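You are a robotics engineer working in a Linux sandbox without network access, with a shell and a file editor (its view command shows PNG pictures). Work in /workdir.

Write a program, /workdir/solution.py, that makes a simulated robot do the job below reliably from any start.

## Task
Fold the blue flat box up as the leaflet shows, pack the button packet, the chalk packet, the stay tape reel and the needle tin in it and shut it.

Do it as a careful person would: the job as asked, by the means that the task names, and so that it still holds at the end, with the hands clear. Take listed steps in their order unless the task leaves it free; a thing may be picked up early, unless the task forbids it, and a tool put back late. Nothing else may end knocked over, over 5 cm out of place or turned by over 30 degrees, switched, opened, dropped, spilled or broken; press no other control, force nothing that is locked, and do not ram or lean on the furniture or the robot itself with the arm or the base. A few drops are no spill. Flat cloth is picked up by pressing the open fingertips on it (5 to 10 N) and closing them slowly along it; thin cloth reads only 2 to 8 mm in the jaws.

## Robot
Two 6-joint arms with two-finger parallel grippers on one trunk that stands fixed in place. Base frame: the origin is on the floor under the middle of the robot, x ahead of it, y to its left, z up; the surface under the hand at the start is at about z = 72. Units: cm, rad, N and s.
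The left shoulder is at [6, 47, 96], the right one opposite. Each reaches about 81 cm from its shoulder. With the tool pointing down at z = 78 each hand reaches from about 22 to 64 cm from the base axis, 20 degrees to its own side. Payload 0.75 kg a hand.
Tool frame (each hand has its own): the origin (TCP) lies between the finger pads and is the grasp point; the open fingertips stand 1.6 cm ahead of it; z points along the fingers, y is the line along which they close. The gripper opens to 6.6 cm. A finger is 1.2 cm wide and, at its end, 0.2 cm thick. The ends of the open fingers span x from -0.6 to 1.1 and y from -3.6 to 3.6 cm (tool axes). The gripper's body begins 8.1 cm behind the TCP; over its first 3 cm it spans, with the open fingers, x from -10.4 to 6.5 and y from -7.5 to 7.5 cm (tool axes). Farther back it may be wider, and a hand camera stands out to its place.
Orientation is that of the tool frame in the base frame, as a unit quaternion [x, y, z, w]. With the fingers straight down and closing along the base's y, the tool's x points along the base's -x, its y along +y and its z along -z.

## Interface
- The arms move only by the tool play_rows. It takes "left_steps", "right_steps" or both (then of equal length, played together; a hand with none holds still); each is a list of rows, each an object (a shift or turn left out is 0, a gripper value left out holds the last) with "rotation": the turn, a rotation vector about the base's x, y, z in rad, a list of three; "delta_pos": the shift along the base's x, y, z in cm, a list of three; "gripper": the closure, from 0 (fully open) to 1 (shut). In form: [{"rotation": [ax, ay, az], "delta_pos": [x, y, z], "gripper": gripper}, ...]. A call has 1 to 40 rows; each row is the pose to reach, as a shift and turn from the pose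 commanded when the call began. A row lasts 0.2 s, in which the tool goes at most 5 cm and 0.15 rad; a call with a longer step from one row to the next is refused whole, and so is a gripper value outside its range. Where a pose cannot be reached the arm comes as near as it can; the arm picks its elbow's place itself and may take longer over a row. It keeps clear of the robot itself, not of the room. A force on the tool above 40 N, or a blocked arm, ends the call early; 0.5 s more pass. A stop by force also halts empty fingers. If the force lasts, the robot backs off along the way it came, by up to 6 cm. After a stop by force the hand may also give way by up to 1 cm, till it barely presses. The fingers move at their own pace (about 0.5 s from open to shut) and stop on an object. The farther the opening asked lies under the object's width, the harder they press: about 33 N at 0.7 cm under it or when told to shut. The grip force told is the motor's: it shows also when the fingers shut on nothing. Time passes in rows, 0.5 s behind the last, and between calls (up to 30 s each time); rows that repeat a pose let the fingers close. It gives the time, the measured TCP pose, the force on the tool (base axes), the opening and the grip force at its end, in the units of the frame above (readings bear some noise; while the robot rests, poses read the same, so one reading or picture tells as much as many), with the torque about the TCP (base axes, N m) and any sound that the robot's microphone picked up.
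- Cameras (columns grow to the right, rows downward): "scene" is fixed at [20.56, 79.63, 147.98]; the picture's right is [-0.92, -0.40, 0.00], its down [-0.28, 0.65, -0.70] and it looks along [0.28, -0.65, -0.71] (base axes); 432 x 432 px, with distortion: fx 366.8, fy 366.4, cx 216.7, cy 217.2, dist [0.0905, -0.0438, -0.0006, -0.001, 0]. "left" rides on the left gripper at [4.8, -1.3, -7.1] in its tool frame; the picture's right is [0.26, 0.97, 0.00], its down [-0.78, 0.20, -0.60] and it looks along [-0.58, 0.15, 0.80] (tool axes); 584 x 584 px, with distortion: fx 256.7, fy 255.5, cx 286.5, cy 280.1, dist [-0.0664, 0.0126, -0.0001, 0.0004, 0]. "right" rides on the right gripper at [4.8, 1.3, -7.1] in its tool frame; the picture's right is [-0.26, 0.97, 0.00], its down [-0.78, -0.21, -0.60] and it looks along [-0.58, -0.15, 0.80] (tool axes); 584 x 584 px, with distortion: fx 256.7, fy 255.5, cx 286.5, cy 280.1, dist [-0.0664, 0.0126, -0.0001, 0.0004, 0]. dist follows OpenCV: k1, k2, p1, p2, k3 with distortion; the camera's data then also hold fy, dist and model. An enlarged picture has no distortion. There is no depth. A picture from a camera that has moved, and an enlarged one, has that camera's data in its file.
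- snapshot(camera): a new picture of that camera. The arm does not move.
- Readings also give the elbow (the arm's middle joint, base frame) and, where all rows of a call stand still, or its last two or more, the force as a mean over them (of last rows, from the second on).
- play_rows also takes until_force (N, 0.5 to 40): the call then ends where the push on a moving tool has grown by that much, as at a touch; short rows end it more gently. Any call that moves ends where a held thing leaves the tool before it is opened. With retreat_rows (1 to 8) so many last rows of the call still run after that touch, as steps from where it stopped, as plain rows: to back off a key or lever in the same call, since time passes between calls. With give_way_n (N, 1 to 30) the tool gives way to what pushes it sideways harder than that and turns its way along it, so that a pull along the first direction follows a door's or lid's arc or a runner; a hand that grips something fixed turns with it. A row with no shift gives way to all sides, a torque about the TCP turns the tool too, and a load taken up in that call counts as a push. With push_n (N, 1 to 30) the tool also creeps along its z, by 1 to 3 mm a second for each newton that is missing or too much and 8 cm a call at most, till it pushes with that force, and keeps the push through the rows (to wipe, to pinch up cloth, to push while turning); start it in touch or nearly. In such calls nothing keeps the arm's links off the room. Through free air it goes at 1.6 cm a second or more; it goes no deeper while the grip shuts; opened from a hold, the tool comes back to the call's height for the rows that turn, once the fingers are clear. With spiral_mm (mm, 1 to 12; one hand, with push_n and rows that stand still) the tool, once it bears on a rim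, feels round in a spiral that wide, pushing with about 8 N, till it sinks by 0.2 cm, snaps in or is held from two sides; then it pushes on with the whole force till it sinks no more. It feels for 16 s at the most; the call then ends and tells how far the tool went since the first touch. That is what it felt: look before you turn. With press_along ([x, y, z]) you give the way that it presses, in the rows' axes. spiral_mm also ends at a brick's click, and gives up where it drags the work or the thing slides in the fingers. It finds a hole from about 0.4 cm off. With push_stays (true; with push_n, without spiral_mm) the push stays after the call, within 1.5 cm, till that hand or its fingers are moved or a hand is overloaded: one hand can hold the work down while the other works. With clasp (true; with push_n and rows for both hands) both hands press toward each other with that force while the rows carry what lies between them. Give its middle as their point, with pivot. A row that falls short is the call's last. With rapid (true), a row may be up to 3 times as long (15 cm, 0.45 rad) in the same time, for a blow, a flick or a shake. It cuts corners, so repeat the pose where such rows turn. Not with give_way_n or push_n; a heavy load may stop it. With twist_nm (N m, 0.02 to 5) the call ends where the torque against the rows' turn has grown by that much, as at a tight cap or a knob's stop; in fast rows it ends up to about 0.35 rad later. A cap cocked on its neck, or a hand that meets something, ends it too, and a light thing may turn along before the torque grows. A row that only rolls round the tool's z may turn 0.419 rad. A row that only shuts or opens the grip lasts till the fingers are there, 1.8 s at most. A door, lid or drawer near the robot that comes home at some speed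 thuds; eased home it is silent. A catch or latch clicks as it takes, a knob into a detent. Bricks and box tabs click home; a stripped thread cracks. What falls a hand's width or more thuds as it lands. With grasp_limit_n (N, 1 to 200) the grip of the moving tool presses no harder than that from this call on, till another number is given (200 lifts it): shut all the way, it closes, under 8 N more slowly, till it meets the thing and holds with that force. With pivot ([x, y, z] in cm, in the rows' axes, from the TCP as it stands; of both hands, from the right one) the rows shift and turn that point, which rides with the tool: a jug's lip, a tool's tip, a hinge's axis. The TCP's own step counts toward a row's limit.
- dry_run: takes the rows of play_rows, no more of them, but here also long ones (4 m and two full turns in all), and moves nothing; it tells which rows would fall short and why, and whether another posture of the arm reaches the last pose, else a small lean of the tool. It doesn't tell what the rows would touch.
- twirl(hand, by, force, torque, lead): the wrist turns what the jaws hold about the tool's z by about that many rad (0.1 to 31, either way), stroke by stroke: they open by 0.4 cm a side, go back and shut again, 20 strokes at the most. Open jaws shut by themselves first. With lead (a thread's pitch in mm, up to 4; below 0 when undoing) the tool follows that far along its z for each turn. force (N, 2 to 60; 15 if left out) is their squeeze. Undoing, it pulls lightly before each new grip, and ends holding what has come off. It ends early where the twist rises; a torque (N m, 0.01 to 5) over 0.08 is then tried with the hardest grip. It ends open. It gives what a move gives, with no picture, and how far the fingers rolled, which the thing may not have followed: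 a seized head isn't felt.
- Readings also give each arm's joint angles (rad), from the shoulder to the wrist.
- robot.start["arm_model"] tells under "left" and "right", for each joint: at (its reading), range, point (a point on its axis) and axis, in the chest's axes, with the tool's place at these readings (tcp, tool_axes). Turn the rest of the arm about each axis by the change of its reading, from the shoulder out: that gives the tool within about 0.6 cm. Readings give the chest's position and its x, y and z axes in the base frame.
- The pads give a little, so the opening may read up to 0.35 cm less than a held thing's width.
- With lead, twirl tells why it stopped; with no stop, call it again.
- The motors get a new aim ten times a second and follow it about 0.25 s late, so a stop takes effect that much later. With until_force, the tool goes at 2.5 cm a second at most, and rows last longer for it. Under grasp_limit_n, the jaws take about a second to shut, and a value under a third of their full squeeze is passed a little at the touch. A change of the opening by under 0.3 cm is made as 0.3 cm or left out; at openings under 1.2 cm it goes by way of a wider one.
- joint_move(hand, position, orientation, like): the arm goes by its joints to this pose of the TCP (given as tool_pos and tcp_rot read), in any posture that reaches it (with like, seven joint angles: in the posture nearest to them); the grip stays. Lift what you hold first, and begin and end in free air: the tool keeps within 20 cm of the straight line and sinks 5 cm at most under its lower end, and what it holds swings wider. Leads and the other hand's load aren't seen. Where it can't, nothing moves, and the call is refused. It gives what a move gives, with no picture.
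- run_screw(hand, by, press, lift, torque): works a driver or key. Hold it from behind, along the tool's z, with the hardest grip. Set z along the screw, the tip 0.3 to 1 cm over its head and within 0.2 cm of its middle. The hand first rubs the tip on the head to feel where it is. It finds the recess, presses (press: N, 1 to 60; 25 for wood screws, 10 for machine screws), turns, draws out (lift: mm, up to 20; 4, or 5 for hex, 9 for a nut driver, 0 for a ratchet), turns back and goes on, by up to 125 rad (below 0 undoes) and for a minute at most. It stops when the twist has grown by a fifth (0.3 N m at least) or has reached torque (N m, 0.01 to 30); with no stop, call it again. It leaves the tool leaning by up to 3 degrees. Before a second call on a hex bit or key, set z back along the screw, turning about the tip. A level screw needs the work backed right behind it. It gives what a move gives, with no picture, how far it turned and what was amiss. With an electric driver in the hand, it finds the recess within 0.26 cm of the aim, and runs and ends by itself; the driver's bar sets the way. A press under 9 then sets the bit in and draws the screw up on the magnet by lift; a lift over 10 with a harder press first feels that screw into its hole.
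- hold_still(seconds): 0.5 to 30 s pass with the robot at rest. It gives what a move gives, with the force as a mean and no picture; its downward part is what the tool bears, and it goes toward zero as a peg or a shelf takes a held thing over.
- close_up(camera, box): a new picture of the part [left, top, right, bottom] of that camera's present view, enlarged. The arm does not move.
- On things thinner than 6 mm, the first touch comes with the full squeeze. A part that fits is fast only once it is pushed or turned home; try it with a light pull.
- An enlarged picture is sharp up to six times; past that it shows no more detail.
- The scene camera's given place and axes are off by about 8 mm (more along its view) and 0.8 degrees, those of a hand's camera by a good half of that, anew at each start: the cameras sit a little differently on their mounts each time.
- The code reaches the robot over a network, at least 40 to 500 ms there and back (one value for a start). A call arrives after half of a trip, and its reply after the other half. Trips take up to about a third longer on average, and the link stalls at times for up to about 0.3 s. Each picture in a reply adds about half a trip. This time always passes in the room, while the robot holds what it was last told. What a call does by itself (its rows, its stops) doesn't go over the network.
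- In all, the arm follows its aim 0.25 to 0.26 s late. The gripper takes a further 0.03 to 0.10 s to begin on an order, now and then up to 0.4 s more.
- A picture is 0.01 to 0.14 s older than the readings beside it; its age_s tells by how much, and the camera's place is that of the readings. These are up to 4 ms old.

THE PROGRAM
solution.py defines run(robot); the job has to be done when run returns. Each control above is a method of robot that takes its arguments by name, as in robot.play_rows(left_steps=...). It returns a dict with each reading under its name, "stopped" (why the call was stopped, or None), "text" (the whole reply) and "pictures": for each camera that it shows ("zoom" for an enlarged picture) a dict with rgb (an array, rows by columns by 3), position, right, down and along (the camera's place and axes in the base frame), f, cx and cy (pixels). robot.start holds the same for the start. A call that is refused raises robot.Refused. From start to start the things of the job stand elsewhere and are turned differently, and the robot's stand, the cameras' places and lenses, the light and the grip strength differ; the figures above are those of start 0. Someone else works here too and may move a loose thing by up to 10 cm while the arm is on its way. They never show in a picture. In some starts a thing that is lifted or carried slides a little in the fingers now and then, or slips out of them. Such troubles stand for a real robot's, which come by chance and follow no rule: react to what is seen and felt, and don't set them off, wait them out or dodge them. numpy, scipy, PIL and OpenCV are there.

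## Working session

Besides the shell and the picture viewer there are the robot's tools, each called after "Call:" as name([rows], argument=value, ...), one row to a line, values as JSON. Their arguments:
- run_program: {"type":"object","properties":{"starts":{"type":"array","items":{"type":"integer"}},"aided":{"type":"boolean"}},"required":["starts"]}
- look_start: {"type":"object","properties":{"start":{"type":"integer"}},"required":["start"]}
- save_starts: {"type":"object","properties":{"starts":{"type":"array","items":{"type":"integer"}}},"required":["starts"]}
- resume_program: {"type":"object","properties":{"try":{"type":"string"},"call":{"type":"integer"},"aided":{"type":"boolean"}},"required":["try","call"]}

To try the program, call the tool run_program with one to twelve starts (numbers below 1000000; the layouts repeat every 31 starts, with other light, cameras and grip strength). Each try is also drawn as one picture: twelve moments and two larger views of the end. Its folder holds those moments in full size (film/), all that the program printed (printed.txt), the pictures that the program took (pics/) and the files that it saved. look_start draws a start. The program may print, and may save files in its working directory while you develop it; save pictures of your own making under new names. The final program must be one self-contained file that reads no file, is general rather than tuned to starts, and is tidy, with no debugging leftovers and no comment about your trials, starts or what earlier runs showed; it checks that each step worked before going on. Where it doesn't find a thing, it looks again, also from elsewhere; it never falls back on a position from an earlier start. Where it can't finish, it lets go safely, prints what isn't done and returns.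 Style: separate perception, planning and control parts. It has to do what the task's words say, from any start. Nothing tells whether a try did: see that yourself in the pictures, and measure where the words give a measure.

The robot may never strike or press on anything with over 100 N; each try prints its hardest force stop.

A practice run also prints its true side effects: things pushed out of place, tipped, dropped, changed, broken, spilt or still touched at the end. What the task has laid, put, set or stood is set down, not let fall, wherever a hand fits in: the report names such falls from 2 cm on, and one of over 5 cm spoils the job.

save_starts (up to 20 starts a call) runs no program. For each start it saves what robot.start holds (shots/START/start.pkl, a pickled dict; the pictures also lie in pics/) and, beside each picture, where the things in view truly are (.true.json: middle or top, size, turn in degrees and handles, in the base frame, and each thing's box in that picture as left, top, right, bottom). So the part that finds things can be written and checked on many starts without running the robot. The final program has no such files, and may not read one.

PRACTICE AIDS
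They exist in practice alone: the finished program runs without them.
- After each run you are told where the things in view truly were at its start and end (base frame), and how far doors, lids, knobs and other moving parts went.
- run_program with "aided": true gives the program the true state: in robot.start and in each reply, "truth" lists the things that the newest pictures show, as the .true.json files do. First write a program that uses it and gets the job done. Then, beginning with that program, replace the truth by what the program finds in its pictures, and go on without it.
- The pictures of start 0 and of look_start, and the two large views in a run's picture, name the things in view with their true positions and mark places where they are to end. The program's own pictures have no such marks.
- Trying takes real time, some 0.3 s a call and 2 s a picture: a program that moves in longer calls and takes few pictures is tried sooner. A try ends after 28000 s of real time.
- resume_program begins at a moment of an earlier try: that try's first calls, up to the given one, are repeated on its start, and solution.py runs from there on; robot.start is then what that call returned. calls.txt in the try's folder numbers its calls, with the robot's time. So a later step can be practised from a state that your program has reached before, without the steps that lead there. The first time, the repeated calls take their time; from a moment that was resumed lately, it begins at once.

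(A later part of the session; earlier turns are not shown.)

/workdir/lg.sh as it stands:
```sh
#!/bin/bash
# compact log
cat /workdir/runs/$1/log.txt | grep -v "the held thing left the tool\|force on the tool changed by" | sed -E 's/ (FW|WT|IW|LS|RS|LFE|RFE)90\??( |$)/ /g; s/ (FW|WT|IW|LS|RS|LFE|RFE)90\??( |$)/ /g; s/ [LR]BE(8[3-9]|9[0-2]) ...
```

```bash
cd /workdir; ./lg.sh 079_start72 170 | grep -v " spot "
```

```text
(35.9,34.2,-107)[-0.2,0.1,-0] 
m00 #21 pry LS e(0,0.99) v2:0.99 (35.7,33.8,-106)[-0.2,0.2,0] LS5
m01 #42 pry LS e(0,0.99) v2:0.98 (35.5,33.2,-105)[-0.3,0.2,1] LS26
m02 #69 pry LS e(0,0.99) v2:0.97 (35.2,32.3,-104)[-0.3,0.1,0] LS28
m03 #89 pry LS e(0,0.99) v2:0.97 (34.8,32.7,-103)[-0.3,0.1,-0] LS28
m04 #110 pry LS e(0,0.99) v2:0.93 (34.0,30.5,-101)[-0.4,0.2,-0] LS46
m05 #133 pinch LS e(1,0.92) v2:0.96 (34.1,30.4,-100)[-0.3,0.1,0] LS84
m06 #152 pry RS e(1,0.98) v2:0.98 (34.2,31.5,-102)[-0.2,0.2,1] LS84 RS13
m07 #175 pry RS e(1,0.98) v2:0.94 (34.3,32.5,-103)[-0.3,0.1,1] LS84 RS31
m08 #201 pry RS e(1,0.98) v2:0.94 (34.4,34.8,-102)[-0.2,0.2,0] LS85 RS40
m09 #218 pinch RS e(0,0.74) v2:0.95 (34.2,34.9,-102)[-0.3,0.1,-0] LS84 RS84
m10 #237 pinch LFE e(1,0.83) v2:0.94 (35.9,35.1,-95)[-0.3,0.1,1] LS80 LFE81 RS84
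m11 #261 pinch RBE e(1,0.87) v2:0.97 (35.2,34.4,-90)[-0.3,0.1,-0] LS80 LFE82 RS84 
m12 #284 pinch RFE e(0,0.3) v2:0.90 (35.7,34.0,-94)[-0.2,0.1,1] LS80 LFE82 RS83 RFE85 
m13 #307 pinch >(38,44,-158) e(2,0.93) v2:0.96 (38.3,43.8,-157)[-0.2,0.2,0] LS80 LFE82? RS84 RFE86 
m14 #324 pinch LBE e(0,0.58) v2:0.93 (38.4,45.3,-162)[-0.3,0.2,0] LS76 LFE82 LBE82 RS84 RFE86? 
m15 #345 pinch >(34,48,-178) e(0,1.0) v2:0.96 (33.8,47.8,-178)[-0.3,0.2,-0] LS77 LFE82 RS85 RFE85 
m16 #362 pinch LS e(0,0.65) v2:0.93 (34.1,47.9,-177)[-0.4,0.2,-0] LS85 LFE82 RS85 RFE85 
m17 #381 pinch FW e(1,0.56) v2:0.88 (33.9,48.0,-177)[-0.3,0.2,0] FW52 LS82 LFE85 RS83 RFE88 RBE86/84
m18 #407 pinch WT e(1,0.89) v2:0.83 (33.7,46.2,-176)[-0.3,0.2,0] FW53/41 WT18/59 LS83 LFE85 RS83 RFE88 
m19 #428 pinch WT e(1,0.92) MISHAP:take/pinch v2:0.80 (33.8,44.3,-176)[-0.3,0.2,-0] FW53/44 WT20/59 LS83 LFE85 LBE85/82 RS83 RFE88 
m20 #443 pinch WT e(1,0.89) MISHAP:take/pinch v2:0.87 (33.9,42.6,-176)[-0.4,0.1,-0] FW46 WT58 LS83 LFE85 RS83 RFE89 
   REFUSED joint_move was refused: it found no way there; nothing moved {'position': array([23.32, 40.8 , 87.14]), 'like': array([ 1.11, -0.27,  0.  ,  2.77, -0.86,  0.99
   REFUSED joint_move was refused: it found no way there; nothing moved {'position': array([23.32, 40.8 , 87.14]), 'like': array([ 1.11, -0.27,  0.  ,  2.77, -0.86,  0.99
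   REFUSED joint_move was refused: it found no way there; nothing moved {'position': array([23.32, 40.8 , 87.14]), 'like': array([ 1.11, -0.27,  0.  ,  2.77, -0.86,  0.99
m21 #459 roll IW e(1,0.84) v2:0.93 (33.7,42.5,-174)[-0.4,0.2,0] WT90/80 IW90/99 
   ! 503 play_rows  ['heard: click, click']
m22 #497 press WT e(1,1.0) v2:0.95 (33.6,42.5,-174)[-0.3,0.2,0] LS90 
m23 #514 pry LLW e(0,0.96) v2:0.93 (33.0,42.9,-175)[-0.3,0.1,-0] LS90 LBE82 LLW5 
m24 #539 pry LLW e(0,0.96) v2:0.92 (31.6,43.0,-174)[-0.3,0.0,0] LS90 LBE82 LLW26 
m25 #569 pry LLW e(0,0.98) v2:0.90 (30.3,43.6,-174)[-0.3,0.1,0] LS90 LBE82 LLW24 
m26 #588 pry LLW e(0,0.96) v2:0.90 (28.0,43.4,-174)[-0.3,0.1,1] LS90 LBE81 LLW30 
m27 #610 pry LLW e(0,0.7) v2:0.89 (26.7,44.2,-177)[-0.3,0.0,0] LS90 LBE81 LLW55 
m28 #632 pry FLAP e(1,0.75) v2:0.88 (26.6,44.7,-177)[-0.3,-0.0,-0] LS90 LBE80 LLW54 RBE82
m29 #651 pry FLAP e(1,0.76) v2:0.88 (26.3,46.0,-177)[-0.2,-0.0,0] FLAP16 LBE78/82 LLW54 
m30 #676 pry FLAP e(1,0.77) v2:0.92 (26.3,48.1,-177)[-0.3,-0.1,0] FLAP19 LBE79/82 LLW55 RBE82
m31 #698 pry FLAP e(1,0.79) v2:0.86 (26.2,49.7,-180)[-0.3,0.1,1] FLAP33 LBE79/82 LLW54 RBE81
m32 #720 pry FLAP e(1,0.75) v2:0.91 (25.7,52.0,-179)[-0.2,0.1,0] FLAP43 LBE80 LLW55 RBE82
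m33 #737 pinch FLAP e(0,0.43) v2:0.92 (25.3,52.3,-179)[-0.3,0.1,1] FLAP65 LBE80 LLW55 RBE82
m34 #755 pinch >(53,42,109) e(2,0.72) v2:0.74 (52.9,41.6,109)[-0.4,0.2,-0] FLAP66? LBE81 LLW56? 
m35 #773 pinch LLW e(0,0.54) v2:0.93 (52.4,41.9,111)[-0.2,0.2,0] FLAP66? LBE81 LLW85? 
m36 #792 pry RLW e(0,0.92) v2:0.94 (52.4,42.1,111)[-0.3,0.2,1] FLAP66 LBE82 LLW85? RLW12
m37 #818 pry RLW e(0,0.99) v2:0.92 (52.4,42.0,112)[-0.3,0.3,1] FLAP66 LBE82 LLW85? RLW31
m38 #844 pry RLW e(0,0.99) v2:0.95 (52.1,42.1,113)[-0.2,0.2,1] FLAP66 LBE81 LLW86? RLW32
m39 #863 pry RLW e(0,0.99) v2:0.93 (52.5,41.5,115)[-0.2,0.2,1] FLAP65 LBE81 LLW86 RBE82 RLW49
m40 #883 pinch RLW e(1,0.45) v2:0.91 (52.1,41.1,116)[-0.2,0.2,0] FLAP66 LBE80 LLW85 RLW85
m41 #903 pinch BW e(1,0.63) v2:0.89 (51.8,40.8,117)[-0.4,0.3,1] BW37 FLAP63? LLW85? RBE85/89 RLW84?
checkpoint folded 926
t42 #931 button packet left lean 28 e0.63 to [3.9 3.6 0.1]
    e(1,0.63) T(46.2,43.0,73.1 y28 t0) (51.7,40.9,117)[-0.3,0.2,1] BW37 FLAP63? LLW85? RBE85/89 RLW85
t43 #948 chalk packet left lean 0 e0.88 to [ 3.9 -2.2  0.2]
    e(1,0.63) T(52.0,45.9,73.1 y-152 t0) (51.8,40.9,117)[-0.4,0.2,1] BW37 FLAP63? LLW85? RBE85/89 RLW85?
t44 #969 stay tape reel left lean 0 e0.63 to [-3.9  3.6  0.2]
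    e(1,0.63) T(49.9,36.0,73.1 y-140 t0) (51.7,40.9,117)[-0.3,0.2,1] BW37 FLAP63? LLW85 RBE85/89 RLW85?
t45 #986 needle tin left lean 15 e0.62 to [-3.9 -2.2  0.2]
    e(1,0.63) T(55.8,38.9,73.1 y-140 t0) (51.7,40.9,117)[-0.3,0.2,1] BW37 FLAP63? LLW84? RBE85/89 RLW85?
checkpoint packed 1010
m46 #1011 pinch >(29,20,-171) e(1,0.73) v2:0.66 (29.7,19.8,-169)[-0.4,0.3,-1] BW37 FLAP66? LLW84? RBE86/89 RLW85?
#1042 calibrated [-1.3 -0.4  0.5  2.9 -0.3  1.3] [0.   0.45 0.22] sd [0.2  0.16 0.2  0.09 0.1  0.44] (29.7,20.2,-169)[-0.4,-0.1,-1] BW37 FLAP63 LLW85 RLW84
c47 #1043 close left
   unsure 2 0.23 {}
   unsure 3 0.23 {}
   unsure 4 0.27 {}
   unsure 5 0.23 {}
    e(1,0.73) glance 0.16 e(4,0.64) MOVED
    v5:0.23 BW37 LID-0 FLAP63 | BW=35? LID=-1 FLAP=64 LLW=84? RLW=84 (31.9,21.0,-165)[-2.6,-0.9,-5] F
#1053 LET GO the box was lost from sight
c48 #1065 close left
   #1082 see ['152:0.89+0.93'] BW93 LID60 FLAP76 | BW=90 LID=62 FLAP=64 LLW=87 RLW=87
   #1095 see ['172:0.92+0.95', '161:0.67+0.61'] BW89 LID83 FLAP97 | BW=87 LID=86 FLAP=91 LLW=88 RLW=88
    e(1,0.73) e(4,0.64) 153/64 152/64 152/64 154/64 157/74 158/108 168/112 170/93 170/92 172/91 172/91 172/91 172/91 180/87
    v2:0.84 BW86 LID92 FLAP86 | BW=87 LID=93 FLAP=86 LLW=88 RLW=88? (28.0,21.1,-174)[-0.5,-0.1,-1] F
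undone []
end #1110 clock 2348.7 real 3022
```

View /workdir/runs/079_start68/film.png

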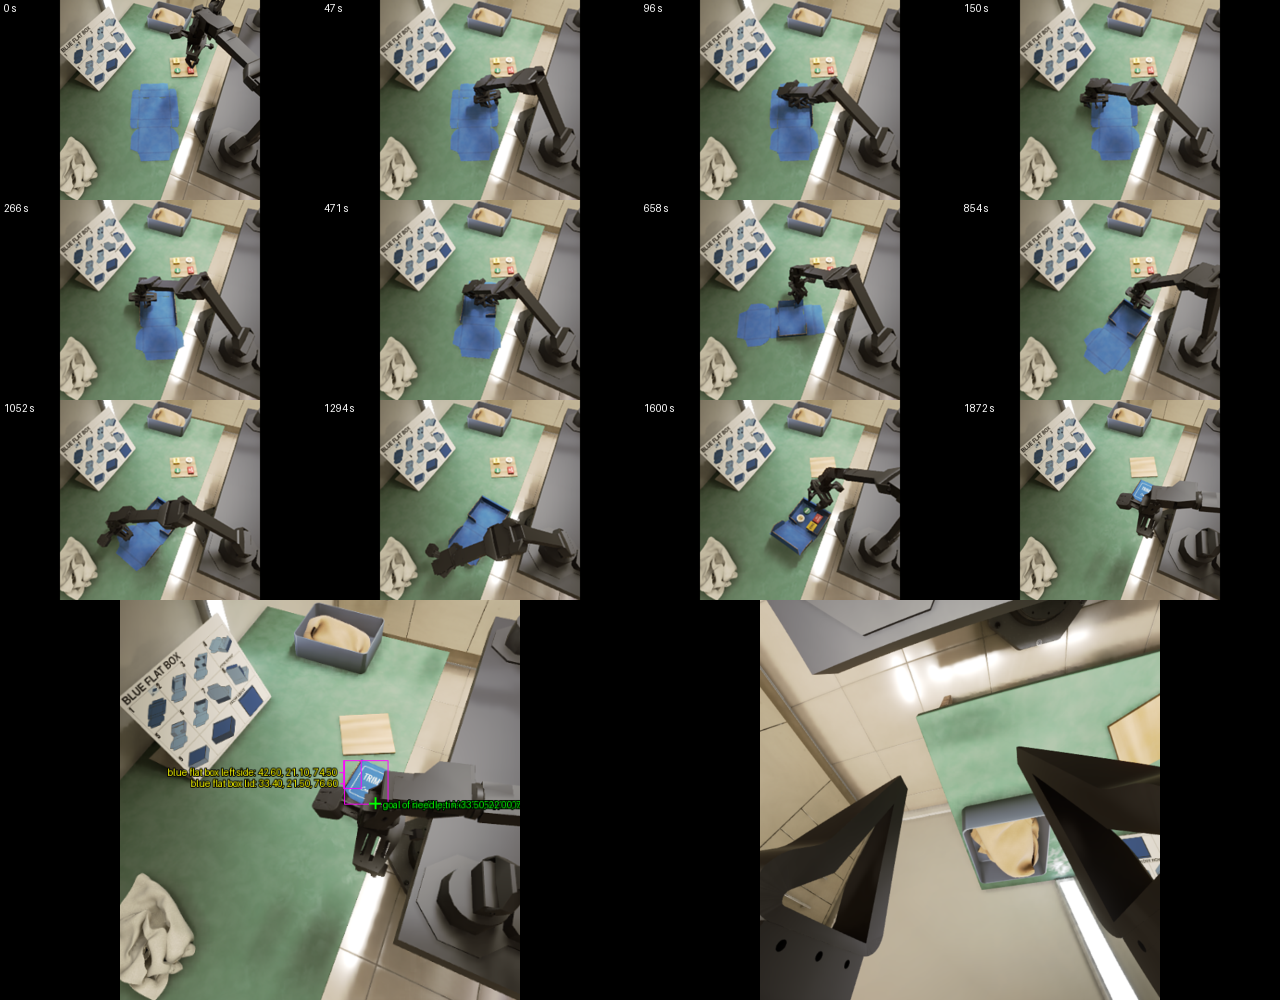

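```bash
cd /workdir; ./lg.sh 079_start68 170 | grep -v " spot "; ls runs/079_start72/v_*
```

```text
(49.8,35.4,25)[0.0,-0.0,0] 
m00 #21 pry LS e(1,0.56) v2:0.97 (49.8,35.4,25)[0.1,-0.0,0] LS25
m01 #46 pry LS e(1,0.49) v2:0.97 (49.6,35.1,24)[0.2,-0.0,-0] LS44
m02 #73 pry RS e(0,0.33) v2:0.99 (49.4,35.0,24)[0.1,-0.1,-0] LS44 RS12
m03 #97 pry RS e(0,0.44) v2:0.99 (47.9,34.7,26)[0.1,-0.1,0] LS42 RS31
m04 #126 pinch LS e(0,0.3) v2:0.95 (48.3,34.3,26)[0.0,-0.0,0] LS82 RS29
m05 #147 pry RS e(0,0.58) v2:0.96 (46.3,33.3,25)[0.0,-0.1,0] LS84 RS37
m06 #166 pinch RS e(5,0.21) v2:0.93 (45.8,33.7,26)[0.2,-0.1,0] LS84 RS85 RBE0/-5
m07 #186 pinch LBE e(0,0.97) v2:0.90 (45.6,33.1,21)[0.0,-0.1,0] LS80 RS85
m08 #209 pinch LBE e(0,0.98) v2:0.85 (45.5,32.4,18)[0.1,-0.1,0] LS78 RS85
m09 #227 pinch LS e(0,0.39) v2:0.93 (45.7,32.4,18)[0.1,-0.1,-0] LS84 RS85 RBE-0/-5
m10 #245 pinch RBE e(1,0.36) v2:0.93 (46.3,32.1,22)[0.1,-0.1,0] LS85 RS84 
m11 #268 pinch >(47,42,-66) e(3,0.58) v2:0.89 (46.6,42.9,-64)[0.1,-0.1,-0] LS84 RS85 
m12 #286 pinch LFE e(1,0.98) v2:0.86 (47.1,43.6,-61)[0.1,-0.0,-0] LS82 LFE86 RS85 
m13 #307 pinch RFE e(0,0.77) v2:0.95 (47.5,43.4,-62)[0.2,-0.0,0] LS83 LFE86 RS87 RFE89 
m14 #329 pinch FW e(4,0.42) v2:0.89 (47.5,43.9,-62)[0.1,-0.0,-0] FW53 LS82 LFE88 RS86 RFE89 RBE88/86
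m15 #354 pinch WT e(0,0.33) v2:0.88 (48.6,45.0,-62)[0.1,-0.0,-0] FW44 WT55 LS82 LFE89 RS87 
m16 #374 pinch >(39,40,-14) e(1,0.88) v2:0.71 (39.2,39.2,-14)[0.1,-0.0,-0] FW43 WT56 LS81 LFE89 RS87 
m17 #392 roll IW e(0,0.74) v2:0.88 (38.7,39.6,-14)[0.1,-0.1,0] WT90/78 IW90/100 
   ! 435 play_rows  ['heard: click, click']
m18 #429 press WT e(0,1.0) v2:0.86 (38.7,39.6,-14)[0.1,-0.1,0] LS90 
m19 #447 pry LLW e(0,0.79) v2:0.89 (43.3,38.8,-16)[0.2,-0.1,0] LS90 LLW25 
m20 #475 pry LLW e(0,0.42) v2:0.93 (42.7,39.6,-15)[0.1,-0.1,0] LS90 LLW46? 
m21 #501 pinch LLW e(1,0.21) v2:0.83 (42.9,39.6,-15)[0.1,-0.1,0] LS90 LLW84 
m22 #520 pry RLW e(1,0.45) v2:0.88 (42.6,39.6,-15)[0.1,-0.1,-0] LS90 LLW86 RLW6/3
m23 #543 pry RLW e(1,0.49) v2:0.90 (41.0,39.9,-15)[0.1,0.0,-1] LS90 LLW86 RLW26
m24 #572 pry RLW e(1,0.69) v2:0.91 (40.0,40.0,-13)[0.1,-0.0,0] LS90? LLW85 RLW36
   ! 603 play_rows  ["left hand out of reach, approached as far as the arm can: row 1 (row 1: the arm can't take that pose from this posture; short by 0"]
m25 #593 pinch RLW e(4,0.28) v2:0.92 (40.3,39.7,-12)[0.1,-0.0,0] LS90 LLW85? RLW86?
m26 #610 pry FLAP e(0,0.99) v2:0.86 (40.4,38.6,-11)[0.1,-0.1,0] FLAP15? LLW85? RLW86
m27 #633 pry FLAP e(0,0.99) v2:0.90 (40.3,37.7,-10)[0.0,-0.1,0] FLAP36 LLW85 RLW87
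m28 #658 pinch FLAP e(3,0.58) v2:0.88 (40.0,37.5,-10)[0.1,-0.1,0] FLAP65 LLW85 RLW85
m29 #676 pinch BW e(0,0.51) v2:0.70 (40.0,38.1,-12)[0.1,0.1,0] BW39 FLAP62? LBE85/88 LLW85? RBE86/90 RLW87?
checkpoint folded 698
m30 #705 pinch >(39,38,-12) e(0,1.0) v2:0.87 (38.9,38.3,-12)[0.1,0.0,0] BW39 FLAP62? LBE85/88 LLW85? RBE86/90 RLW87?
t31 #720 stay tape reel left lean 28 e0.23 to [3.9 3.6 0.1]
    e(0,1.0) T(43.5,40.9,73.1 y-107 t0) (38.9,38.3,-12)[0.2,0.1,0] BW39 FLAP62? LBE85/88 LLW85? RLW87
t32 #737 needle tin left lean 28 e0.62 to [ 3.9 -2.2  0.1]
     T(46.6,5.4,73.6 y-64 t0) (38.9,38.3,-12)[0.2,0.1,0] BW39 FLAP62? LLW85? RLW87?
t33 #741 needle tin left lean 15 e0.56 to [ 3.9 -2.2  0.1]
    e(0,1.0) T(42.1,35.2,73.1 y-106 t0) (39.0,38.3,-12)[0.1,0.1,0] BW39 FLAP62? LBE85/88 LLW85? RLW87?
t34 #758 button packet left lean 15 e0.56 to [-3.9 -2.2  0.2]
     T(38.9,1.6,73.6 y-64 t0) (39.0,38.3,-12)[0.1,0.1,0] BW39? FLAP62? LLW85? RLW87?
t35 #761 button packet left lean 15 e0.74 to [-3.9 -2.2  0.2]
    e(0,1.0) T(34.7,37.3,73.1 y-102 t0) (39.0,38.3,-12)[0.1,-0.0,0] BW39 FLAP62? LBE85/88 LLW85? RLW87?
t36 #781 chalk packet left lean 40 e0.21 to [ 3.6 -2.4  2. ]
     T(50.4,-2.4,73.6 y-64 t0) (39.0,38.3,-12)[0.1,-0.0,0] BW39? FLAP62? LLW85? RLW87?
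t37 #784 chalk packet left lean 28 e0.13 to [-3.9  3.6  0.2]
    e(0,-0.31) T(36.1,42.9,73.1 y78 t0) (39.0,38.4,-12)[0.1,-0.1,-0] BW39 FLAP62? LBE85/88 LLW85 RLW87?
checkpoint packed 804
   unsure 2 0.59 {}
   unsure 3 0.59 {}
   unsure 4 0.61 {}
   unsure 5 0.62 {}
m38 #805 pinch >(34,18,-180) e(3,1.0) v5:0.62 (34.0,17.9,180)[0.1,0.1,0] BW42/39 LID11/-1 FLAP61/64 LBE5/88 LLW90/84 RLW87?
#838 calibrated [-1.  -0.3 -0.2  5.1 -1.5 -3.3] [ 0.39 -0.13 -0.16] sd [0.19 0.16 0.22 0.09 0.09 0.46] (34.2,18.3,-180)[-0.1,-0.3,-0] BW31/37 LID15/-1 FLAP95/64 LBE6/88 L
c39 #839 close left
   #857 see ['144:0.64+0.70'] BW91 LID53 FLAP91 | BW=90 LID=53 FLAP=64 LLW=87 RLW=87
   #869 see ['165:0.72+0.91', '144:0.69+0.72'] BW87 LID78 FLAP77 | BW=86 LID=78 FLAP=89 LLW=87 RLW=87
   ! 871 play_rows stopped in row 9 (left hand): the force on the tool passed its limit at 47 N (the readings are from after the stop); the commanded pose is now the meas
    e(1,0.97) e(0,0.47) 144/64 144/64 143/64 153/65 158/75 158/107 168/112 172/92 171/92 171/93 164/89 164/89 164/89 MISHAP:play/trace
    v2:0.74 BW84 LID77 FLAP80 | BW=86 LID=79 FLAP=89 LLW=87? RLW=87 (33.8,21.0,176)[-0.3,-0.4,-0] FW
c40 #882 close left
   #899 see ['143:0.74+0.97'] BW87 LID56 FLAP65 | BW=87 LID=56 FLAP=66 LLW=87 RLW=87
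   #912 see ['170:0.78+0.92', '160:0.61+0.65'] BW87 LID83 FLAP93 | BW=86 LID=84 FLAP=92 LLW=88 RLW=88
    e(1,0.97) glance 0.16 e(0,0.33) 143/66 143/66 143/66 153/66 157/76 157/114 168/125 171/92 170/92 170/92 170/92 170/92 170/92 182/86
    v2:0.87 BW85 LID93 FLAP86 | BW=87 LID=94 FLAP=85 LLW=88? RLW=88 (33.7,22.6,174)[-0.2,-0.4,-1] FW
undone []
end #926 clock 1871.9 real 2610
runs/079_start72/v_001_spot_need.jpg
runs/079_start72/v_002_spot_butt.jpg
runs/079_start72/v_003_fit.jpg
runs/079_start72/v_004_fit.jpg
runs/079_start72/v_005_fit.jpg
runs/079_start72/v_006_fit.jpg
runs/079_start72/v_007_fit.jpg
runs/079_start72/v_008_shut.jpg
runs/079_start72/v_009_shut.jpg
runs/079_start72/v_010_see.jpg
runs/079_start72/v_011_see.jpg
runs/079_start72/v_012_see.jpg
runs/079_start72/v_013_see.jpg
runs/079_start72/v_014_shut.jpg
runs/079_start72/v_015_shut.jpg
```

```bash
cd /workdir; cat sheet.py; sed -n 1,77p src/d_vision.py; sed -n 122,172p src/d_vision.py
```

```text
#!/usr/bin/env python3
"""sheet.py [run-substring] [pattern...] : contact sheet of the pictures of the last (or given) run -> tmp/s.png"""
import sys,glob,os,argparse
from PIL import Image,ImageDraw
ap=argparse.ArgumentParser(); ap.add_argument('-r',default=''); ap.add_argument('-c',type=int,default=3); ap.add_argument('-s',type=int,default=440); ap.add_argument('-o',default='tmp/s.png'); ap.add_argument('-g',type=float,default=1.0); ap.add_argument('-q',action='store_true'); ap.add_argument('pat',nargs='*')
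a=ap.parse_args()
d=sorted([x for x in glob.glob('/workdir/runs/*') if a.r in os.path.basename(x)],key=lambda x:int(os.path.basename(x).split('_')[0]))[-1]
fs=[f for f in sorted(glob.glob(d+'/pics/*.png')) if not os.path.basename(f).startswith('000')]+sorted(glob.glob(d+'/v_*.png'))+sorted(glob.glob(d+'/v_*.jpg'))
if a.pat: fs=[f for f in fs if any(p in os.path.basename(f) for p in a.pat)]
if not a.q and os.path.exists(d+'/log.txt'): print(open(d+'/log.txt').read())
print(d,len(fs))
fs=fs[:a.c*(4000//a.s)]
if fs:
    n=len(fs); c=min(a.c,n); W=Image.new('RGB',(c*a.s,((n+c-1)//c)*a.s))
    for i,f in enumerate(fs):
        im=Image.open(f).convert('RGB').resize((a.s,a.s),Image.LANCZOS)
        if a.g!=1: im=im.point(lambda v:255*(v/255)**a.g)
        ImageDraw.Draw(im).text((3,3),os.path.basename(f)[:-4],fill=(255,255,0)); W.paste(im,((i%c)*a.s,(i//c)*a.s))
    W.save('/workdir/'+a.o)


# ---------------------------------------------------------------- perception: pictures and edges

def disc(radius):
    return cv2.getStructuringElement(cv2.MORPH_ELLIPSE, (2 * radius + 1, 2 * radius + 1))


def sample(image, pixels, outside=0.0):
    pixels = np.float32(np.clip(pixels, -1e4, 1e4))
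    return cv2.remap(image, pixels[..., 0], pixels[..., 1], cv2.INTER_LINEAR, borderValue=outside)


class Picture:
    """A camera picture with its lens, and maps of what is card and what is robot."""

    def __init__(self, camera, data, joints=None):
        self.camera, self.joints, self.rgb = camera, joints, data["rgb"]
        self.pose = Pose(data["position"], axes_from(data["along"], data["down"]))
        self.focal = np.array([data["f"], data.get("fy", data["f"])])
        self.centre = np.array([data["cx"], data["cy"]])
        self.dist = np.array(data.get("dist", np.zeros(5)), float)
        self.size = np.array(self.rgb.shape[1::-1])
        self.smooth = cv2.GaussianBlur(np.float32(self.rgb), (0, 0), 0.8)
        red, green, blue = cv2.split(self.smooth)
        self.blue = blue - (red + green) / 2
        self.card = np.float32((blue > 1.04 * green + 1) & (blue + 6 > np.interp(blue, [170, 235], [1.4, 1.15]) * (red + 6)))
        self.edgeless = cv2.erode(np.maximum(self.card, self.smooth.max(-1) < 28), disc(3))
        self.chroma = self.smooth.max(-1) - self.smooth.min(-1)
        self.hidden = self.fingers = np.zeros_like(self.blue)
        grey = np.uint8((self.smooth.max(-1) < 115) & (self.chroma < 0.14 * self.smooth.max(-1) + 6))
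        self.hide(cv2.morphologyEx(grey, cv2.MORPH_OPEN, disc(5)), 3)

    def hide(self, mask, margin):
        self.hidden = np.maximum(self.hidden, cv2.dilate(mask, disc(margin)))

    def hide_fingers(self, mount, opening, margin):
        mask = np.zeros(self.blue.shape, np.uint8)
        for side in (-1, 1):
            corners = finger_corners(opening, side)
            edges = np.linspace(corners[:-4], corners[4:], 6).reshape(-1, 3)
            edges = edges[mount.inverse()(edges)[:, 2] > 1.0]
            outline = np.vstack([self.project(edges, mount), [self.centre + [400 * side, 400]]])
            cv2.fillConvexPoly(mask, cv2.convexHull(np.int32(outline)), 1)
        self.fingers = np.float32(mask)
        self.hide(mask, margin)

    def hide_load(self, mount):
        """Leave out where a thing between the fingertips may show."""
        mask = np.zeros(self.blue.shape, np.uint8)
        corners = [[x, y, z] for x in (-3.0, 3.5) for y in (-2.8, 2.8) for z in (-1.0, 3.5)]
        self.hide(cv2.fillConvexPoly(mask, cv2.convexHull(np.int32(self.project(corners, mount))), 1), 3)

    def project(self, points, pose):
        """Pixels of points; far outside the picture for what is not ahead of the lens."""
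        local = pose.inverse()(points)
        flat = local[..., :2] / np.maximum(local[..., 2:], 1e-3)
        r2 = np.minimum((flat ** 2).sum(-1, keepdims=True), 4.0)
        return flat * (1 + self.dist[0] * r2 + self.dist[1] * r2 ** 2) * self.focal + self.centre

    def slopes(self, points, pose):
        """Pixel change per cm of the points' motion."""
        pixels = self.project(points, pose)
        return np.stack([self.project(points + 0.01 * e, pose) - pixels for e in np.eye(3)], -1) * 100

    def rays(self, pixels, pose):
        bent = (np.asarray(pixels, float) - self.centre) / self.focal
        flat = bent
        for _ in range(8):
            r2 = (flat ** 2).sum(-1, keepdims=True)
            flat = bent / (1 + self.dist[0] * r2 + self.dist[1] * r2 ** 2)
        return np.concatenate([flat, np.ones_like(r2)], -1) @ pose.R.T

    def in_view(self, pixels, margin=0):
        return ((pixels >= margin) & (pixels < self.size - 1 - margin)).all(-1)



def find_edges(picture, pixels, normals, reach):
    """How far along each normal the blue really ends (nan where no clear edge lies within reach)."""
    steps = np.arange(-reach - 3.0, reach + 3.5)
    line = pixels[:, None] + steps[None, :, None] * normals[:, None]
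    blue, card, hidden = sample(picture.blue, line), sample(picture.card, line), sample(picture.hidden, line, 1.0)
    drop = blue[:, 1:-3] - blue[:, 3:-1]
    level = np.maximum(np.maximum(blue[:, :-4], blue[:, 1:-3]), 12.0)
    clear = (drop > 0.25 * level) & (np.maximum(card[:, :-4], card[:, 1:-3]) > 0.5)
    clear &= np.maximum(hidden[:, :-4], hidden[:, 4:]) < 0.1
    peak = clear[:, 1:-1] & (drop[:, 1:-1] >= drop[:, :-2]) & (drop[:, 1:-1] > drop[:, 2:])
    places = steps[3:-3]
    best = np.where(peak, np.abs(places), np.inf).argmin(1)
    rows = np.arange(len(pixels))
    before, top, after = drop[rows, best], drop[rows, best + 1], drop[rows, best + 2]
    fine = 0.5 * (before - after) / np.minimum(before - 2 * top + after, -1e-3)
    return np.where(peak[rows, best], places[best] + fine, np.nan)


def edge_evidence(picture, camera, carton, reach):
    """Rim points in open view: indices, places, pixel change per cm of their motion, pixel misses."""
    chosen, points, outward, faces = visible_rim(carton, camera.p)
    pixels = picture.project(points, camera)
    seen = picture.in_view(pixels, 4) & (sample(picture.hidden, pixels[None], 1.0)[0] < 0.1)
    chosen, points, outward, faces, pixels = (a[seen] for a in (chosen, points, outward, faces, pixels))
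    if len(chosen) == 0:
        return chosen, points, points, np.zeros(0)
    slopes = picture.slopes(points, camera)
    along = np.einsum("nij,nj->ni", slopes, np.cross(faces, outward))
    normals = along[:, ::-1] * [1, -1] / (np.linalg.norm(along, axis=1, keepdims=True) + 1e-9)
    normals *= np.sign((np.einsum("nij,nj->ni", slopes, outward) * normals).sum(1))[:, None]
    return chosen, points, np.einsum("ni,nij->nj", normals, slopes), find_edges(picture, pixels, normals, reach)


def find_fingertips(pictures, mount):
    """Tool points and pixels of the open fingers' foremost corners, from pictures with changing backdrops."""
    chroma = np.median([picture.chroma for picture in pictures], 0)
    found = []
    for side in (-1, 1):
        corners = finger_corners(FULL_OPENING, side)
        apex, low, back = pictures[0].project(corners[[0, 1, 7]], mount)
        ahead = unit(unit(apex - low) + unit(apex - back))
        left, top = np.int32(apex) - 45
        window = chroma[top:top + 90, left:left + 90]
        grey = np.uint8(window < np.percentile(window, [5, 75]).mean())
        _, labels, stats, _ = cv2.connectedComponentsWithStats(grey)
        pixels = np.argwhere(labels == 1 + stats[1:, cv2.CC_STAT_AREA].argmax())[:, ::-1] + [left, top]
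        foremost = pixels[np.argsort(pixels @ ahead)[-3:]].mean(0) + 1.2 * ahead
        if np.linalg.norm(foremost - apex) < 38:
            found.append((corners[0], foremost))
    return found
```

```bash
cd /workdir; cat src/e_tracker.py; sed -n 60,129p src/f_search.py
```

```text
# ---------------------------------------------------------------- perception: calibration and tracking

BLOCK = {"left": slice(0, 12), "right": slice(12, 24), "scene": slice(24, 30)}
PLACE, ANGLES, UNKNOWNS = slice(30, 36), slice(36, 36 + len(FOLDS)), 36 + len(FOLDS)
HAND_SPREAD = [*np.radians([0.6, 0.6, 0.8, 2.0, 2.0, 3.0]), 0.45, 0.45, 0.45, *np.radians([0.4] * 3)]
SCENE_SPREAD = [1.0, 1.0, 1.0, *np.radians([0.8] * 3)]
SHAKE_SPREAD = np.array([0.05, 0.05, 0.05, *np.radians([0.1] * 3)])


class Tracker:
    """One joint estimate of the arms' joint offsets, the cameras' mounts and the carton's state."""

    def __init__(self, linkages, mounts):
        self.linkages, self.mounts = linkages, mounts
        self.errors = np.zeros(30)
        self.carton = Carton.on_table(0, 0, 0)
        self.cov = np.diag(np.square([*HAND_SPREAD, *HAND_SPREAD, *SCENE_SPREAD, 3, 3, 0.1, 1e-3, 1e-3, 0.1,
                                      *[2e-3] * len(FOLDS)]))

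    def adopt(self, other):
        self.errors, self.carton, self.cov = other.errors, other.carton, other.cov

    def offsets(self, hand):
        return self.errors[BLOCK[hand]][:6]

    def mount(self, hand):
        error = self.errors[BLOCK[hand]]
        return Pose(self.mounts[hand].p + error[6:9], turn(error[9:]) @ self.mounts[hand].R)

    def camera(self, picture):
        """Where the picture was really taken, and how that pose moves with the calibration."""
        error = self.errors[BLOCK[picture.camera]]
        if picture.camera == "scene":
            return Pose(picture.pose.p + error[:3], turn(error[3:]) @ picture.pose.R), np.eye(6)
        linkage = self.linkages[picture.camera]
        tool, points, axes = linkage.chain(picture.joints + error[:6])
        told = linkage.tool(picture.joints).inverse() @ picture.pose
        pose = tool @ Pose(told.p + error[6:9], turn(error[9:]) @ told.R)
        by_joints = np.vstack([np.cross(axes, pose.p - points).T, axes.T])
        return pose, np.hstack([by_joints, np.kron(np.eye(2), tool.R)])

    def expecting(self, carton, shift, yaw, folds):
        """A copy that takes the carton to be like this, give or take cm, degrees and degrees for the named folds."""
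        spread = np.zeros(UNKNOWNS)
        spread[PLACE] = shift, shift, 0, 0, 0, np.radians(yaw)
        spread[ANGLES] = np.radians([folds.get(name, 0.0) for name in FOLDS])
        other = copy.copy(self)
        other.carton, other.cov = carton, self.cov + np.diag(spread ** 2)
        if is_rolled(carton):
            fixed = [ANGLES.start + FOLDS.index(name) for name in LOCKED]
            other.carton = carton.changed(LOCKED)
            other.cov[fixed] = other.cov[:, fixed] = 0.0
            other.cov[fixed, fixed] = np.radians(0.3) ** 2
        return other

    def doubt(self, name):
        return np.degrees(np.sqrt(np.diag(self.cov)[ANGLES][FOLDS.index(name)]))

    def apply(self, errors, carton, change):
        self.errors = errors + change[:30]
        pose = Pose(carton.pose.p + change[PLACE][:3], turn(change[PLACE][3:]) @ carton.pose.R)
        angles = {name: carton.angles[name] + step for name, step in zip(FOLDS, np.degrees(change[ANGLES]))}
        self.carton = Carton(pose, angles)

    def edge_rows(self, picture, shake, reach):
        """Linear equations from one picture: by the unknowns, by its own shake, and the misses."""
        camera, by_errors = self.camera(picture)
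        camera = Pose(camera.p + shake[:3], turn(shake[3:]) @ camera.R)
        chosen, points, slopes, misses = edge_evidence(picture, camera, self.carton, reach)
        found = np.isfinite(misses)
        chosen, points, slopes, misses = chosen[found], points[found], slopes[found], misses[found]
        by_camera = -np.hstack([slopes, np.cross(points - camera.p, slopes)])
        rows = np.zeros((len(misses), UNKNOWNS))
        rows[:, BLOCK[picture.camera]] = by_camera @ by_errors
        rows[:, PLACE] = np.hstack([slopes, np.cross(points - self.carton.pose.p, slopes)])
        placed = self.carton.placements()
        hinges = np.array([placed[name](PANELS[name].hinge) for name in FOLDS])
        axes = np.array([placed[name].R @ PANELS[name].axis for name in FOLDS])
        swing = np.cross(axes, points[:, None] - hinges)
        rows[:, ANGLES] = np.einsum("nfi,ni->nf", swing, slopes) * RIM_MOVED_BY[chosen]
        return rows, by_camera, misses

    def fit(self, pictures, reaches, guess=None):
        """Correct everything by the carton's edges, seeking them within ever fewer pixels."""
        errors, carton, prior = self.errors, self.carton, np.linalg.inv(self.cov)
        state = np.zeros(UNKNOWNS + 6 * len(pictures))
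        if guess is not None:
            state[PLACE] = np.r_[guess.pose.p - carton.pose.p, rotvec_of(guess.pose.R @ carton.pose.R.T)]
            state[ANGLES] = np.radians([guess.angles[name] - carton.angles[name] for name in FOLDS])
        stiffness = np.diag(np.r_[np.zeros(UNKNOWNS), np.tile(SHAKE_SPREAD ** -2, len(pictures))])
        stiffness[:UNKNOWNS, :UNKNOWNS] = prior
        for reach in reaches:
            self.apply(errors, carton, state)
            blocks, misses = [], []
            for index, picture in enumerate(pictures):
                own = slice(UNKNOWNS + 6 * index, UNKNOWNS + 6 * index + 6)
                rows, by_camera, miss = self.edge_rows(picture, state[own], reach)
                blocks.append(np.pad(rows, ((0, 0), (0, 6 * len(pictures)))))
                blocks[-1][:, own] = by_camera
                misses.append(miss)
            rows, misses, step = np.vstack(blocks), np.concatenate(misses), np.zeros(len(state))
            for _ in range(4):
                weights = 1 / (1 + ((misses - rows @ step) / (0.3 * reach)) ** 2) / (1.0 + 0.4 * reach) ** 2
                information = stiffness + rows.T @ (rows * weights[:, None])
                step = np.linalg.solve(information, rows.T @ (weights * misses) - stiffness @ state)
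            state = state + step
        self.apply(errors, carton, state)
        self.cov = np.linalg.inv(information)[:UNKNOWNS, :UNKNOWNS]

    def fit_fingertips(self, hand, pictures):
        """Correct a hand camera's mount by where it shows the fingertips."""
        for point, pixel in find_fingertips(pictures, self.mount(hand)):
            mount = self.mount(hand)
            slopes = pictures[0].slopes(point[None], mount)[0]
            rows = np.zeros((2, UNKNOWNS))
            rows[:, BLOCK[hand]][:, 6:] = -np.hstack([slopes, np.cross(point - mount.p, slopes)])
            gain = self.cov @ rows.T @ np.linalg.inv(rows @ self.cov @ rows.T + 1.2 ** 2 * np.eye(2))
            self.apply(self.errors, self.carton, gain @ (pixel - pictures[0].project(point, mount)))
            self.cov = self.cov - gain @ rows @ self.cov

    def agreement(self, pictures, carton=None, fold=None, lenient=False):
        """How many rim points (of those that a fold moves) lie on an edge, and how many should show.

        A lenient count does not miss them where blue lies on blue or in deep shade.
        """
        hits = total = 0
        for picture in pictures:
            camera = self.camera(picture)[0]
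            chosen, points, _, misses = edge_evidence(picture, camera, carton or self.carton, 3)
            found = np.abs(misses) < 2.5
            counted = RIM_MOVED_BY[chosen, FOLDS.index(fold)] if fold else np.ones(len(chosen), bool)
            if lenient and len(chosen):
                counted &= found | (sample(picture.edgeless, picture.project(points, camera)[None])[0] < 0.5)
            hits, total = hits + (found & counted).sum(), total + counted.sum()
        return hits, total

    SHRINK = 3

    def __init__(self, tracker, pictures):
        self.views = [(picture, tracker.camera(picture)[0], cv2.resize(
            (2 * picture.card - 1) * (1 - picture.hidden), None, fx=1 / self.SHRINK, fy=1 / self.SHRINK,
            interpolation=cv2.INTER_AREA)) for picture in pictures]

    def score(self, carton):
        outlines = [np.linspace(c, np.roll(c, -1, 0), 3, endpoint=False, axis=1).reshape(-1, 3)
                    for c in carton.corners().values()]
        points, cuts = np.vstack(outlines), np.cumsum([len(outline) for outline in outlines])[:-1]
        total = 0.0
        for picture, camera, votes in self.views:
            pixels = np.clip((picture.project(points, camera) + 0.5) / self.SHRINK - 0.5, -1e3, 1e3)
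            shape = np.zeros(votes.shape, np.uint8)
            for outline in np.split(np.int32(pixels * 16), cuts):
                cv2.fillPoly(shape, [outline], 1, shift=4)
            total += votes[shape > 0].sum()
        return total

    def climb(self, carton, folds, steps=(4.0, 2.0, 1.0, 0.5, 0.25)):
        """The best cover near this carton, by shifting it, turning it and bending the named folds."""
        def varied(base, kind, amount):
            if kind in FOLDS:
                return base.changed({kind: base.angles[kind] + 6 * amount})
            shift, yaw = {"x": (EX, 0), "y": (EY, 0), "yaw": (0 * EX, 3)}[kind]
            return base.changed(pose=Pose(base.pose.p + amount * shift, turn_deg(EZ, yaw * amount) @ base.pose.R))

        best = self.score(carton)
        for step in steps:
            for _ in range(8):
                before = best
                for kind in ["x", "y", "yaw"] + (list(folds) if step <= 2.0 else []):
                    for trial in (varied(carton, kind, step), varied(carton, kind, -step)):
                        score = self.score(trial)
                        if score > best + 3:
                            best, carton = score, trial
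                            break
                if best == before:
                    break
        return carton


def scan_fold(tracker, pictures, carton, name, span):
    """The carton with one fold set to where its edges show best."""
    def merit(angle):
        hits, total = tracker.agreement(pictures, carton.changed({name: angle}), name)
        return (hits - 0.35 * total) - 4 * ((angle - tracker.carton.angles[name]) / span) ** 2

    angles = tracker.carton.angles[name] + np.arange(-span, span + 1, 3.0)
    return carton.changed({name: max(angles[(angles > -25) & (angles < 185)], key=merit)})


def follow_carton(prior, pictures):
    """A copy of the tracker that is brought up to date with new pictures."""
    loose = [name for name in FOLDS if prior.doubt(name) > 4]
    rough, tracker = copy.copy(prior), copy.copy(prior)
    rough.fit(pictures, (10, 7, 5, 3), Silhouettes(prior, pictures).climb(prior.carton, loose))
    guess = rough.carton
    for name in loose:
        guess = scan_fold(prior, pictures, guess, name, min(3 * prior.doubt(name), 100))
    tracker.fit(pictures, (6, 5, 4, 3, 3), guess)
    return tracker


def is_convincing(tracker, pictures, folds):
    """Whether most of the rim lies on edges, also that of each of these folds."""
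    shown = [name for name in folds if tracker.agreement(pictures, fold=name)[1] > 8]
    return rim_share(tracker, pictures) > 0.62 and all(rim_share(tracker, pictures, name) > 0.3 for name in shown)
```

```bash
cd /workdir; ./sheet.py -q -r 079_start72 -s 430 fit 008 009 010 011; sed -n 1,58p src/f_search.py | tail -22; grep -n -A4 "def rim_share" src/*.py
```

```text
/workdir/runs/079_start72 11
    matches = shape_matches(votes, [panel.outline for panel in PANELS.values()], np.arange(-180, 180, 4.0))
    other = next(match for match in matches if abs(wrap_deg(match[1] - matches[0][1])) > 120)
    return [Carton.on_table(*place, yaw) for score, yaw, place in (matches[0], other) if score > 0.15]


def rim_share(tracker, pictures, fold=None):
    hits, total = tracker.agreement(pictures, fold=fold, lenient=not fold)
    return hits / max(total, 8 if fold else 60)


def fit_blank(tracker, pictures):
    """Set the tracker, calibration and all, by pictures of the flat blank; gives the share of the rim found."""
    trials = []
    for guess in blank_guesses(tracker, pictures):
        trials.append(copy.copy(tracker))
        trials[-1].carton = guess
        trials[-1].fit(pictures, (40, 40, 30, 30, 20, 20, 14, 10, 7, 5, 3, 3))
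    tracker.adopt(max(trials, key=lambda trial: rim_share(trial, pictures), default=tracker))
    return rim_share(tracker, pictures)


class Silhouettes:
src/f_search.py:42:def rim_share(tracker, pictures, fold=None):
src/f_search.py-43-    hits, total = tracker.agreement(pictures, fold=fold, lenient=not fold)
src/f_search.py-44-    return hits / max(total, 8 if fold else 60)
src/f_search.py-45-
src/f_search.py-46-
```

View /workdir/tmp/s.png

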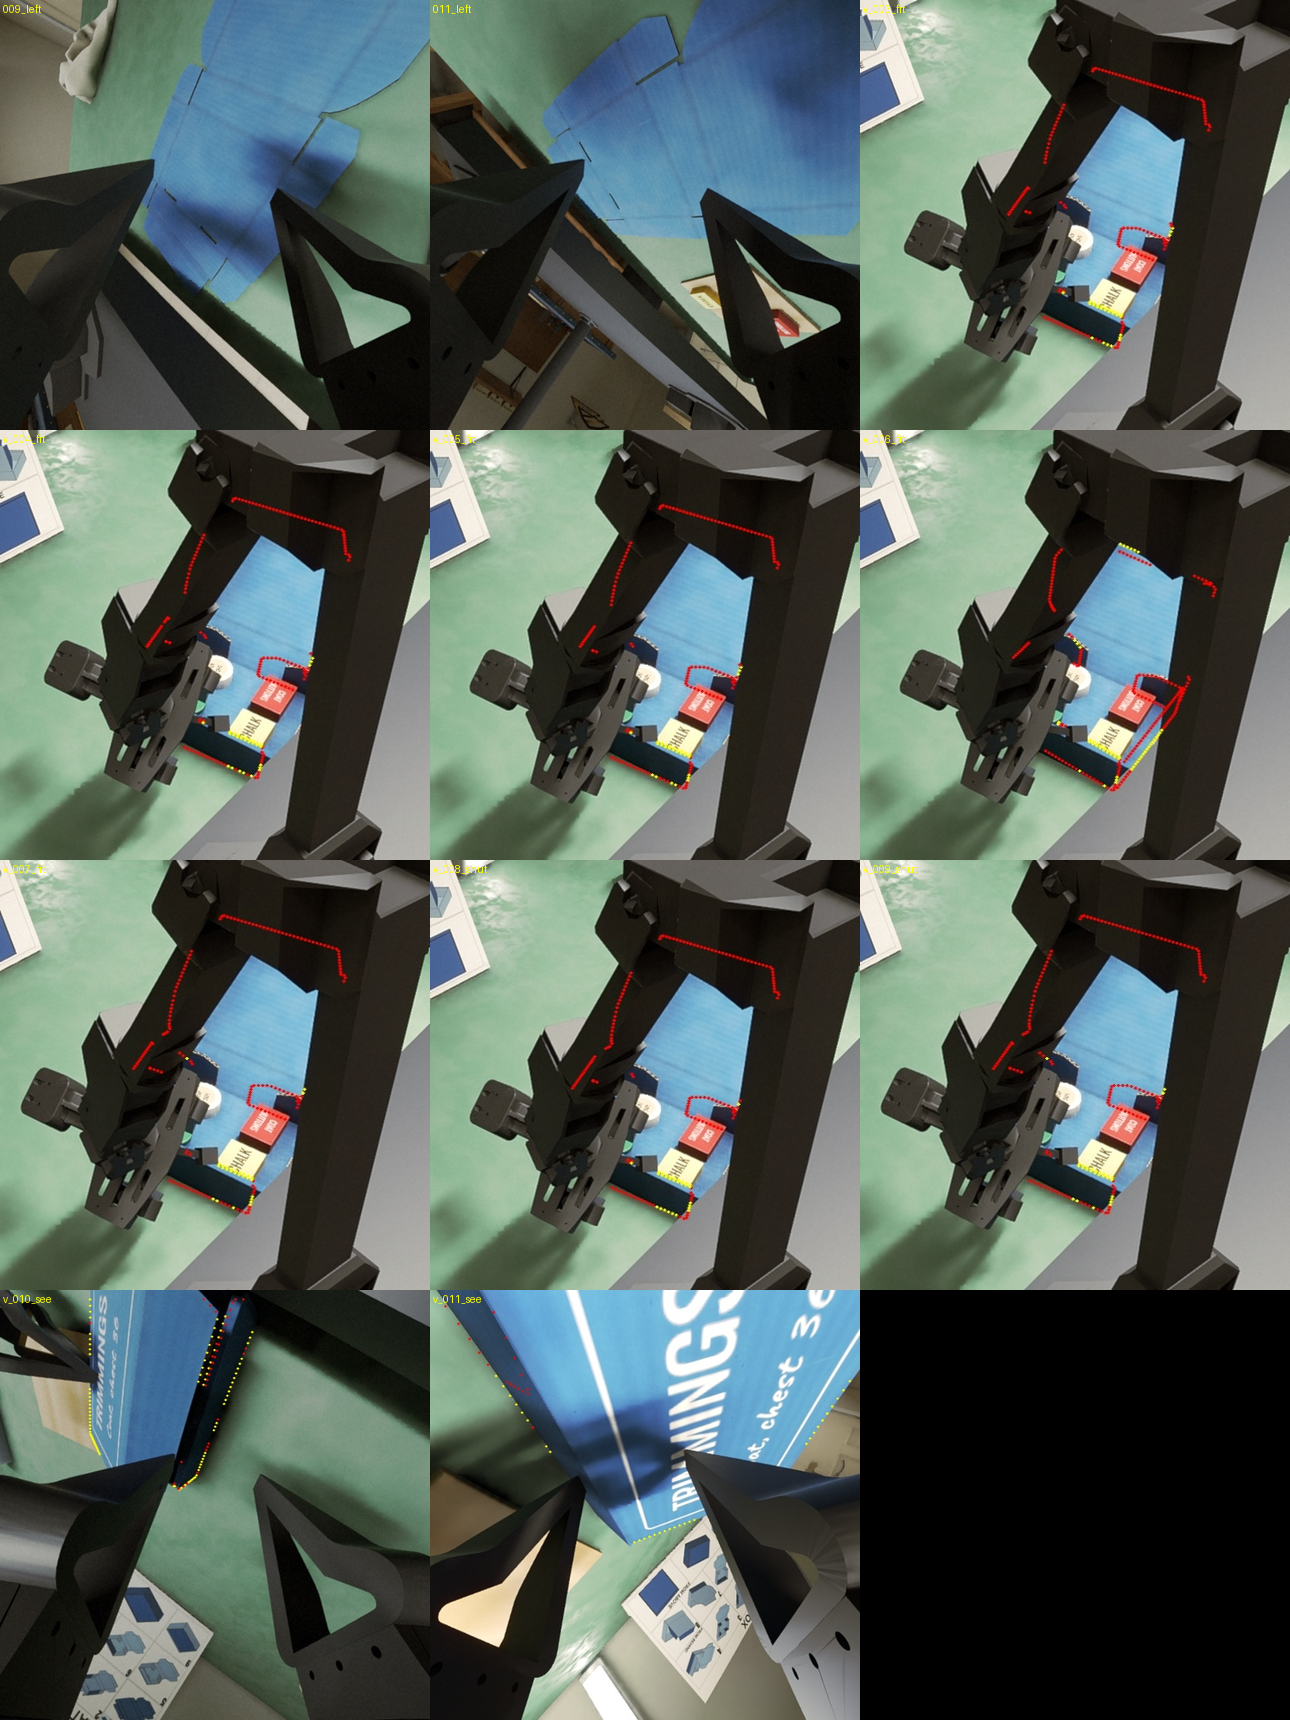

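```bash
cd /workdir; ./sheet.py -q -r 079_start68 -s 500 _fit; grep " spot " runs/079_start68/log.txt | cut -c1-110 | head -24
```

```text
/workdir/runs/079_start68 5
  #701 spot button r r15 0.95 at [39.4 -0.8 72.8] err [ 0.5 -2.4  0. ] 2 
  #701 spot needle r r15 0.88 at [46.3  2.5 72.8] err [-0.3 -2.9  0. ]  
  #701 spot chalk  r r15 0.91 at [50.  -4.4 72.8] err [-0.4 -2.   0. ] 3 
  #701 spot stay t r r15 0.59 NO T(42.6,-6.1,73.6 y-64 t0)
  #703 spot stay t r r15 0.93 at [42.3 -7.5 72.8] err [-0.3 -1.4  0. ]  
  #722 spot stay t l r6 0.97 at [42.5 -6.1 72.8] err [-0.1  0.   0. ]  
  #736 spot stay t l r6 0.98 at [43.3 40.9 72.3] err [-0.2  0.   0. ]  IN [3.8 3.5 0.3]
  #740 spot needle l r6 0.93 at [46.6  5.3 72.8] err [-0.  -0.1  0. ]  
  #743 spot needle l r6 0.97 at [46.4  5.4 72.8] err [-0.2  0.   0. ]  
  #757 spot needle l r6 0.81 at [42.  35.2 72.3] err [-0.1 -0.   0. ]  IN [ 3.6 -2.4  0.3]
  #760 spot button l r6 0.98 at [38.7  1.6 72.8] err [-0.2 -0.   0. ] -1 
  #763 spot button l r6 0.97 at [38.7  1.7 72.8] err [-0.2  0.1  0. ] 2 
  #780 spot button l r6 0.72 at [34.7 37.3 72.3] err [-0.  0.  0.] 0 IN [-4.  -1.9  0.3]
  #783 spot chalk  l r6 0.89 at [50.1 -2.4 72.8] err [-0.3  0.   0. ] -2 
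  #786 spot chalk  l r6 0.87 at [50.4 -2.3 72.8] err [-0.   0.1  0. ] 0 
  #801 spot chalk  l r6 0.98 at [36.1 42.9 72.3] err [-0. -0.  0.] 2 IN [-3.8  3.8  0.3]
  #803 spot button l r2 0.97 at [34.7 37.4 72.3] err [-0.   0.1  0. ] 2 IN [-4.  -1.9  0.3]
  #803 spot needle l r2 0.87 at [41.8 35.4 72.3] err [-0.3  0.2  0. ]  IN [ 3.3 -2.3  0.3]
  #803 spot chalk  l r2 0.98 at [36.1 42.9 72.3] err [-0. -0.  0.] 0 IN [-3.8  3.8  0.3]
  #803 spot stay t l r2 0.99 at [43.4 40.9 72.3] err [-0.2  0.   0. ]  IN [3.8 3.4 0.3]
```

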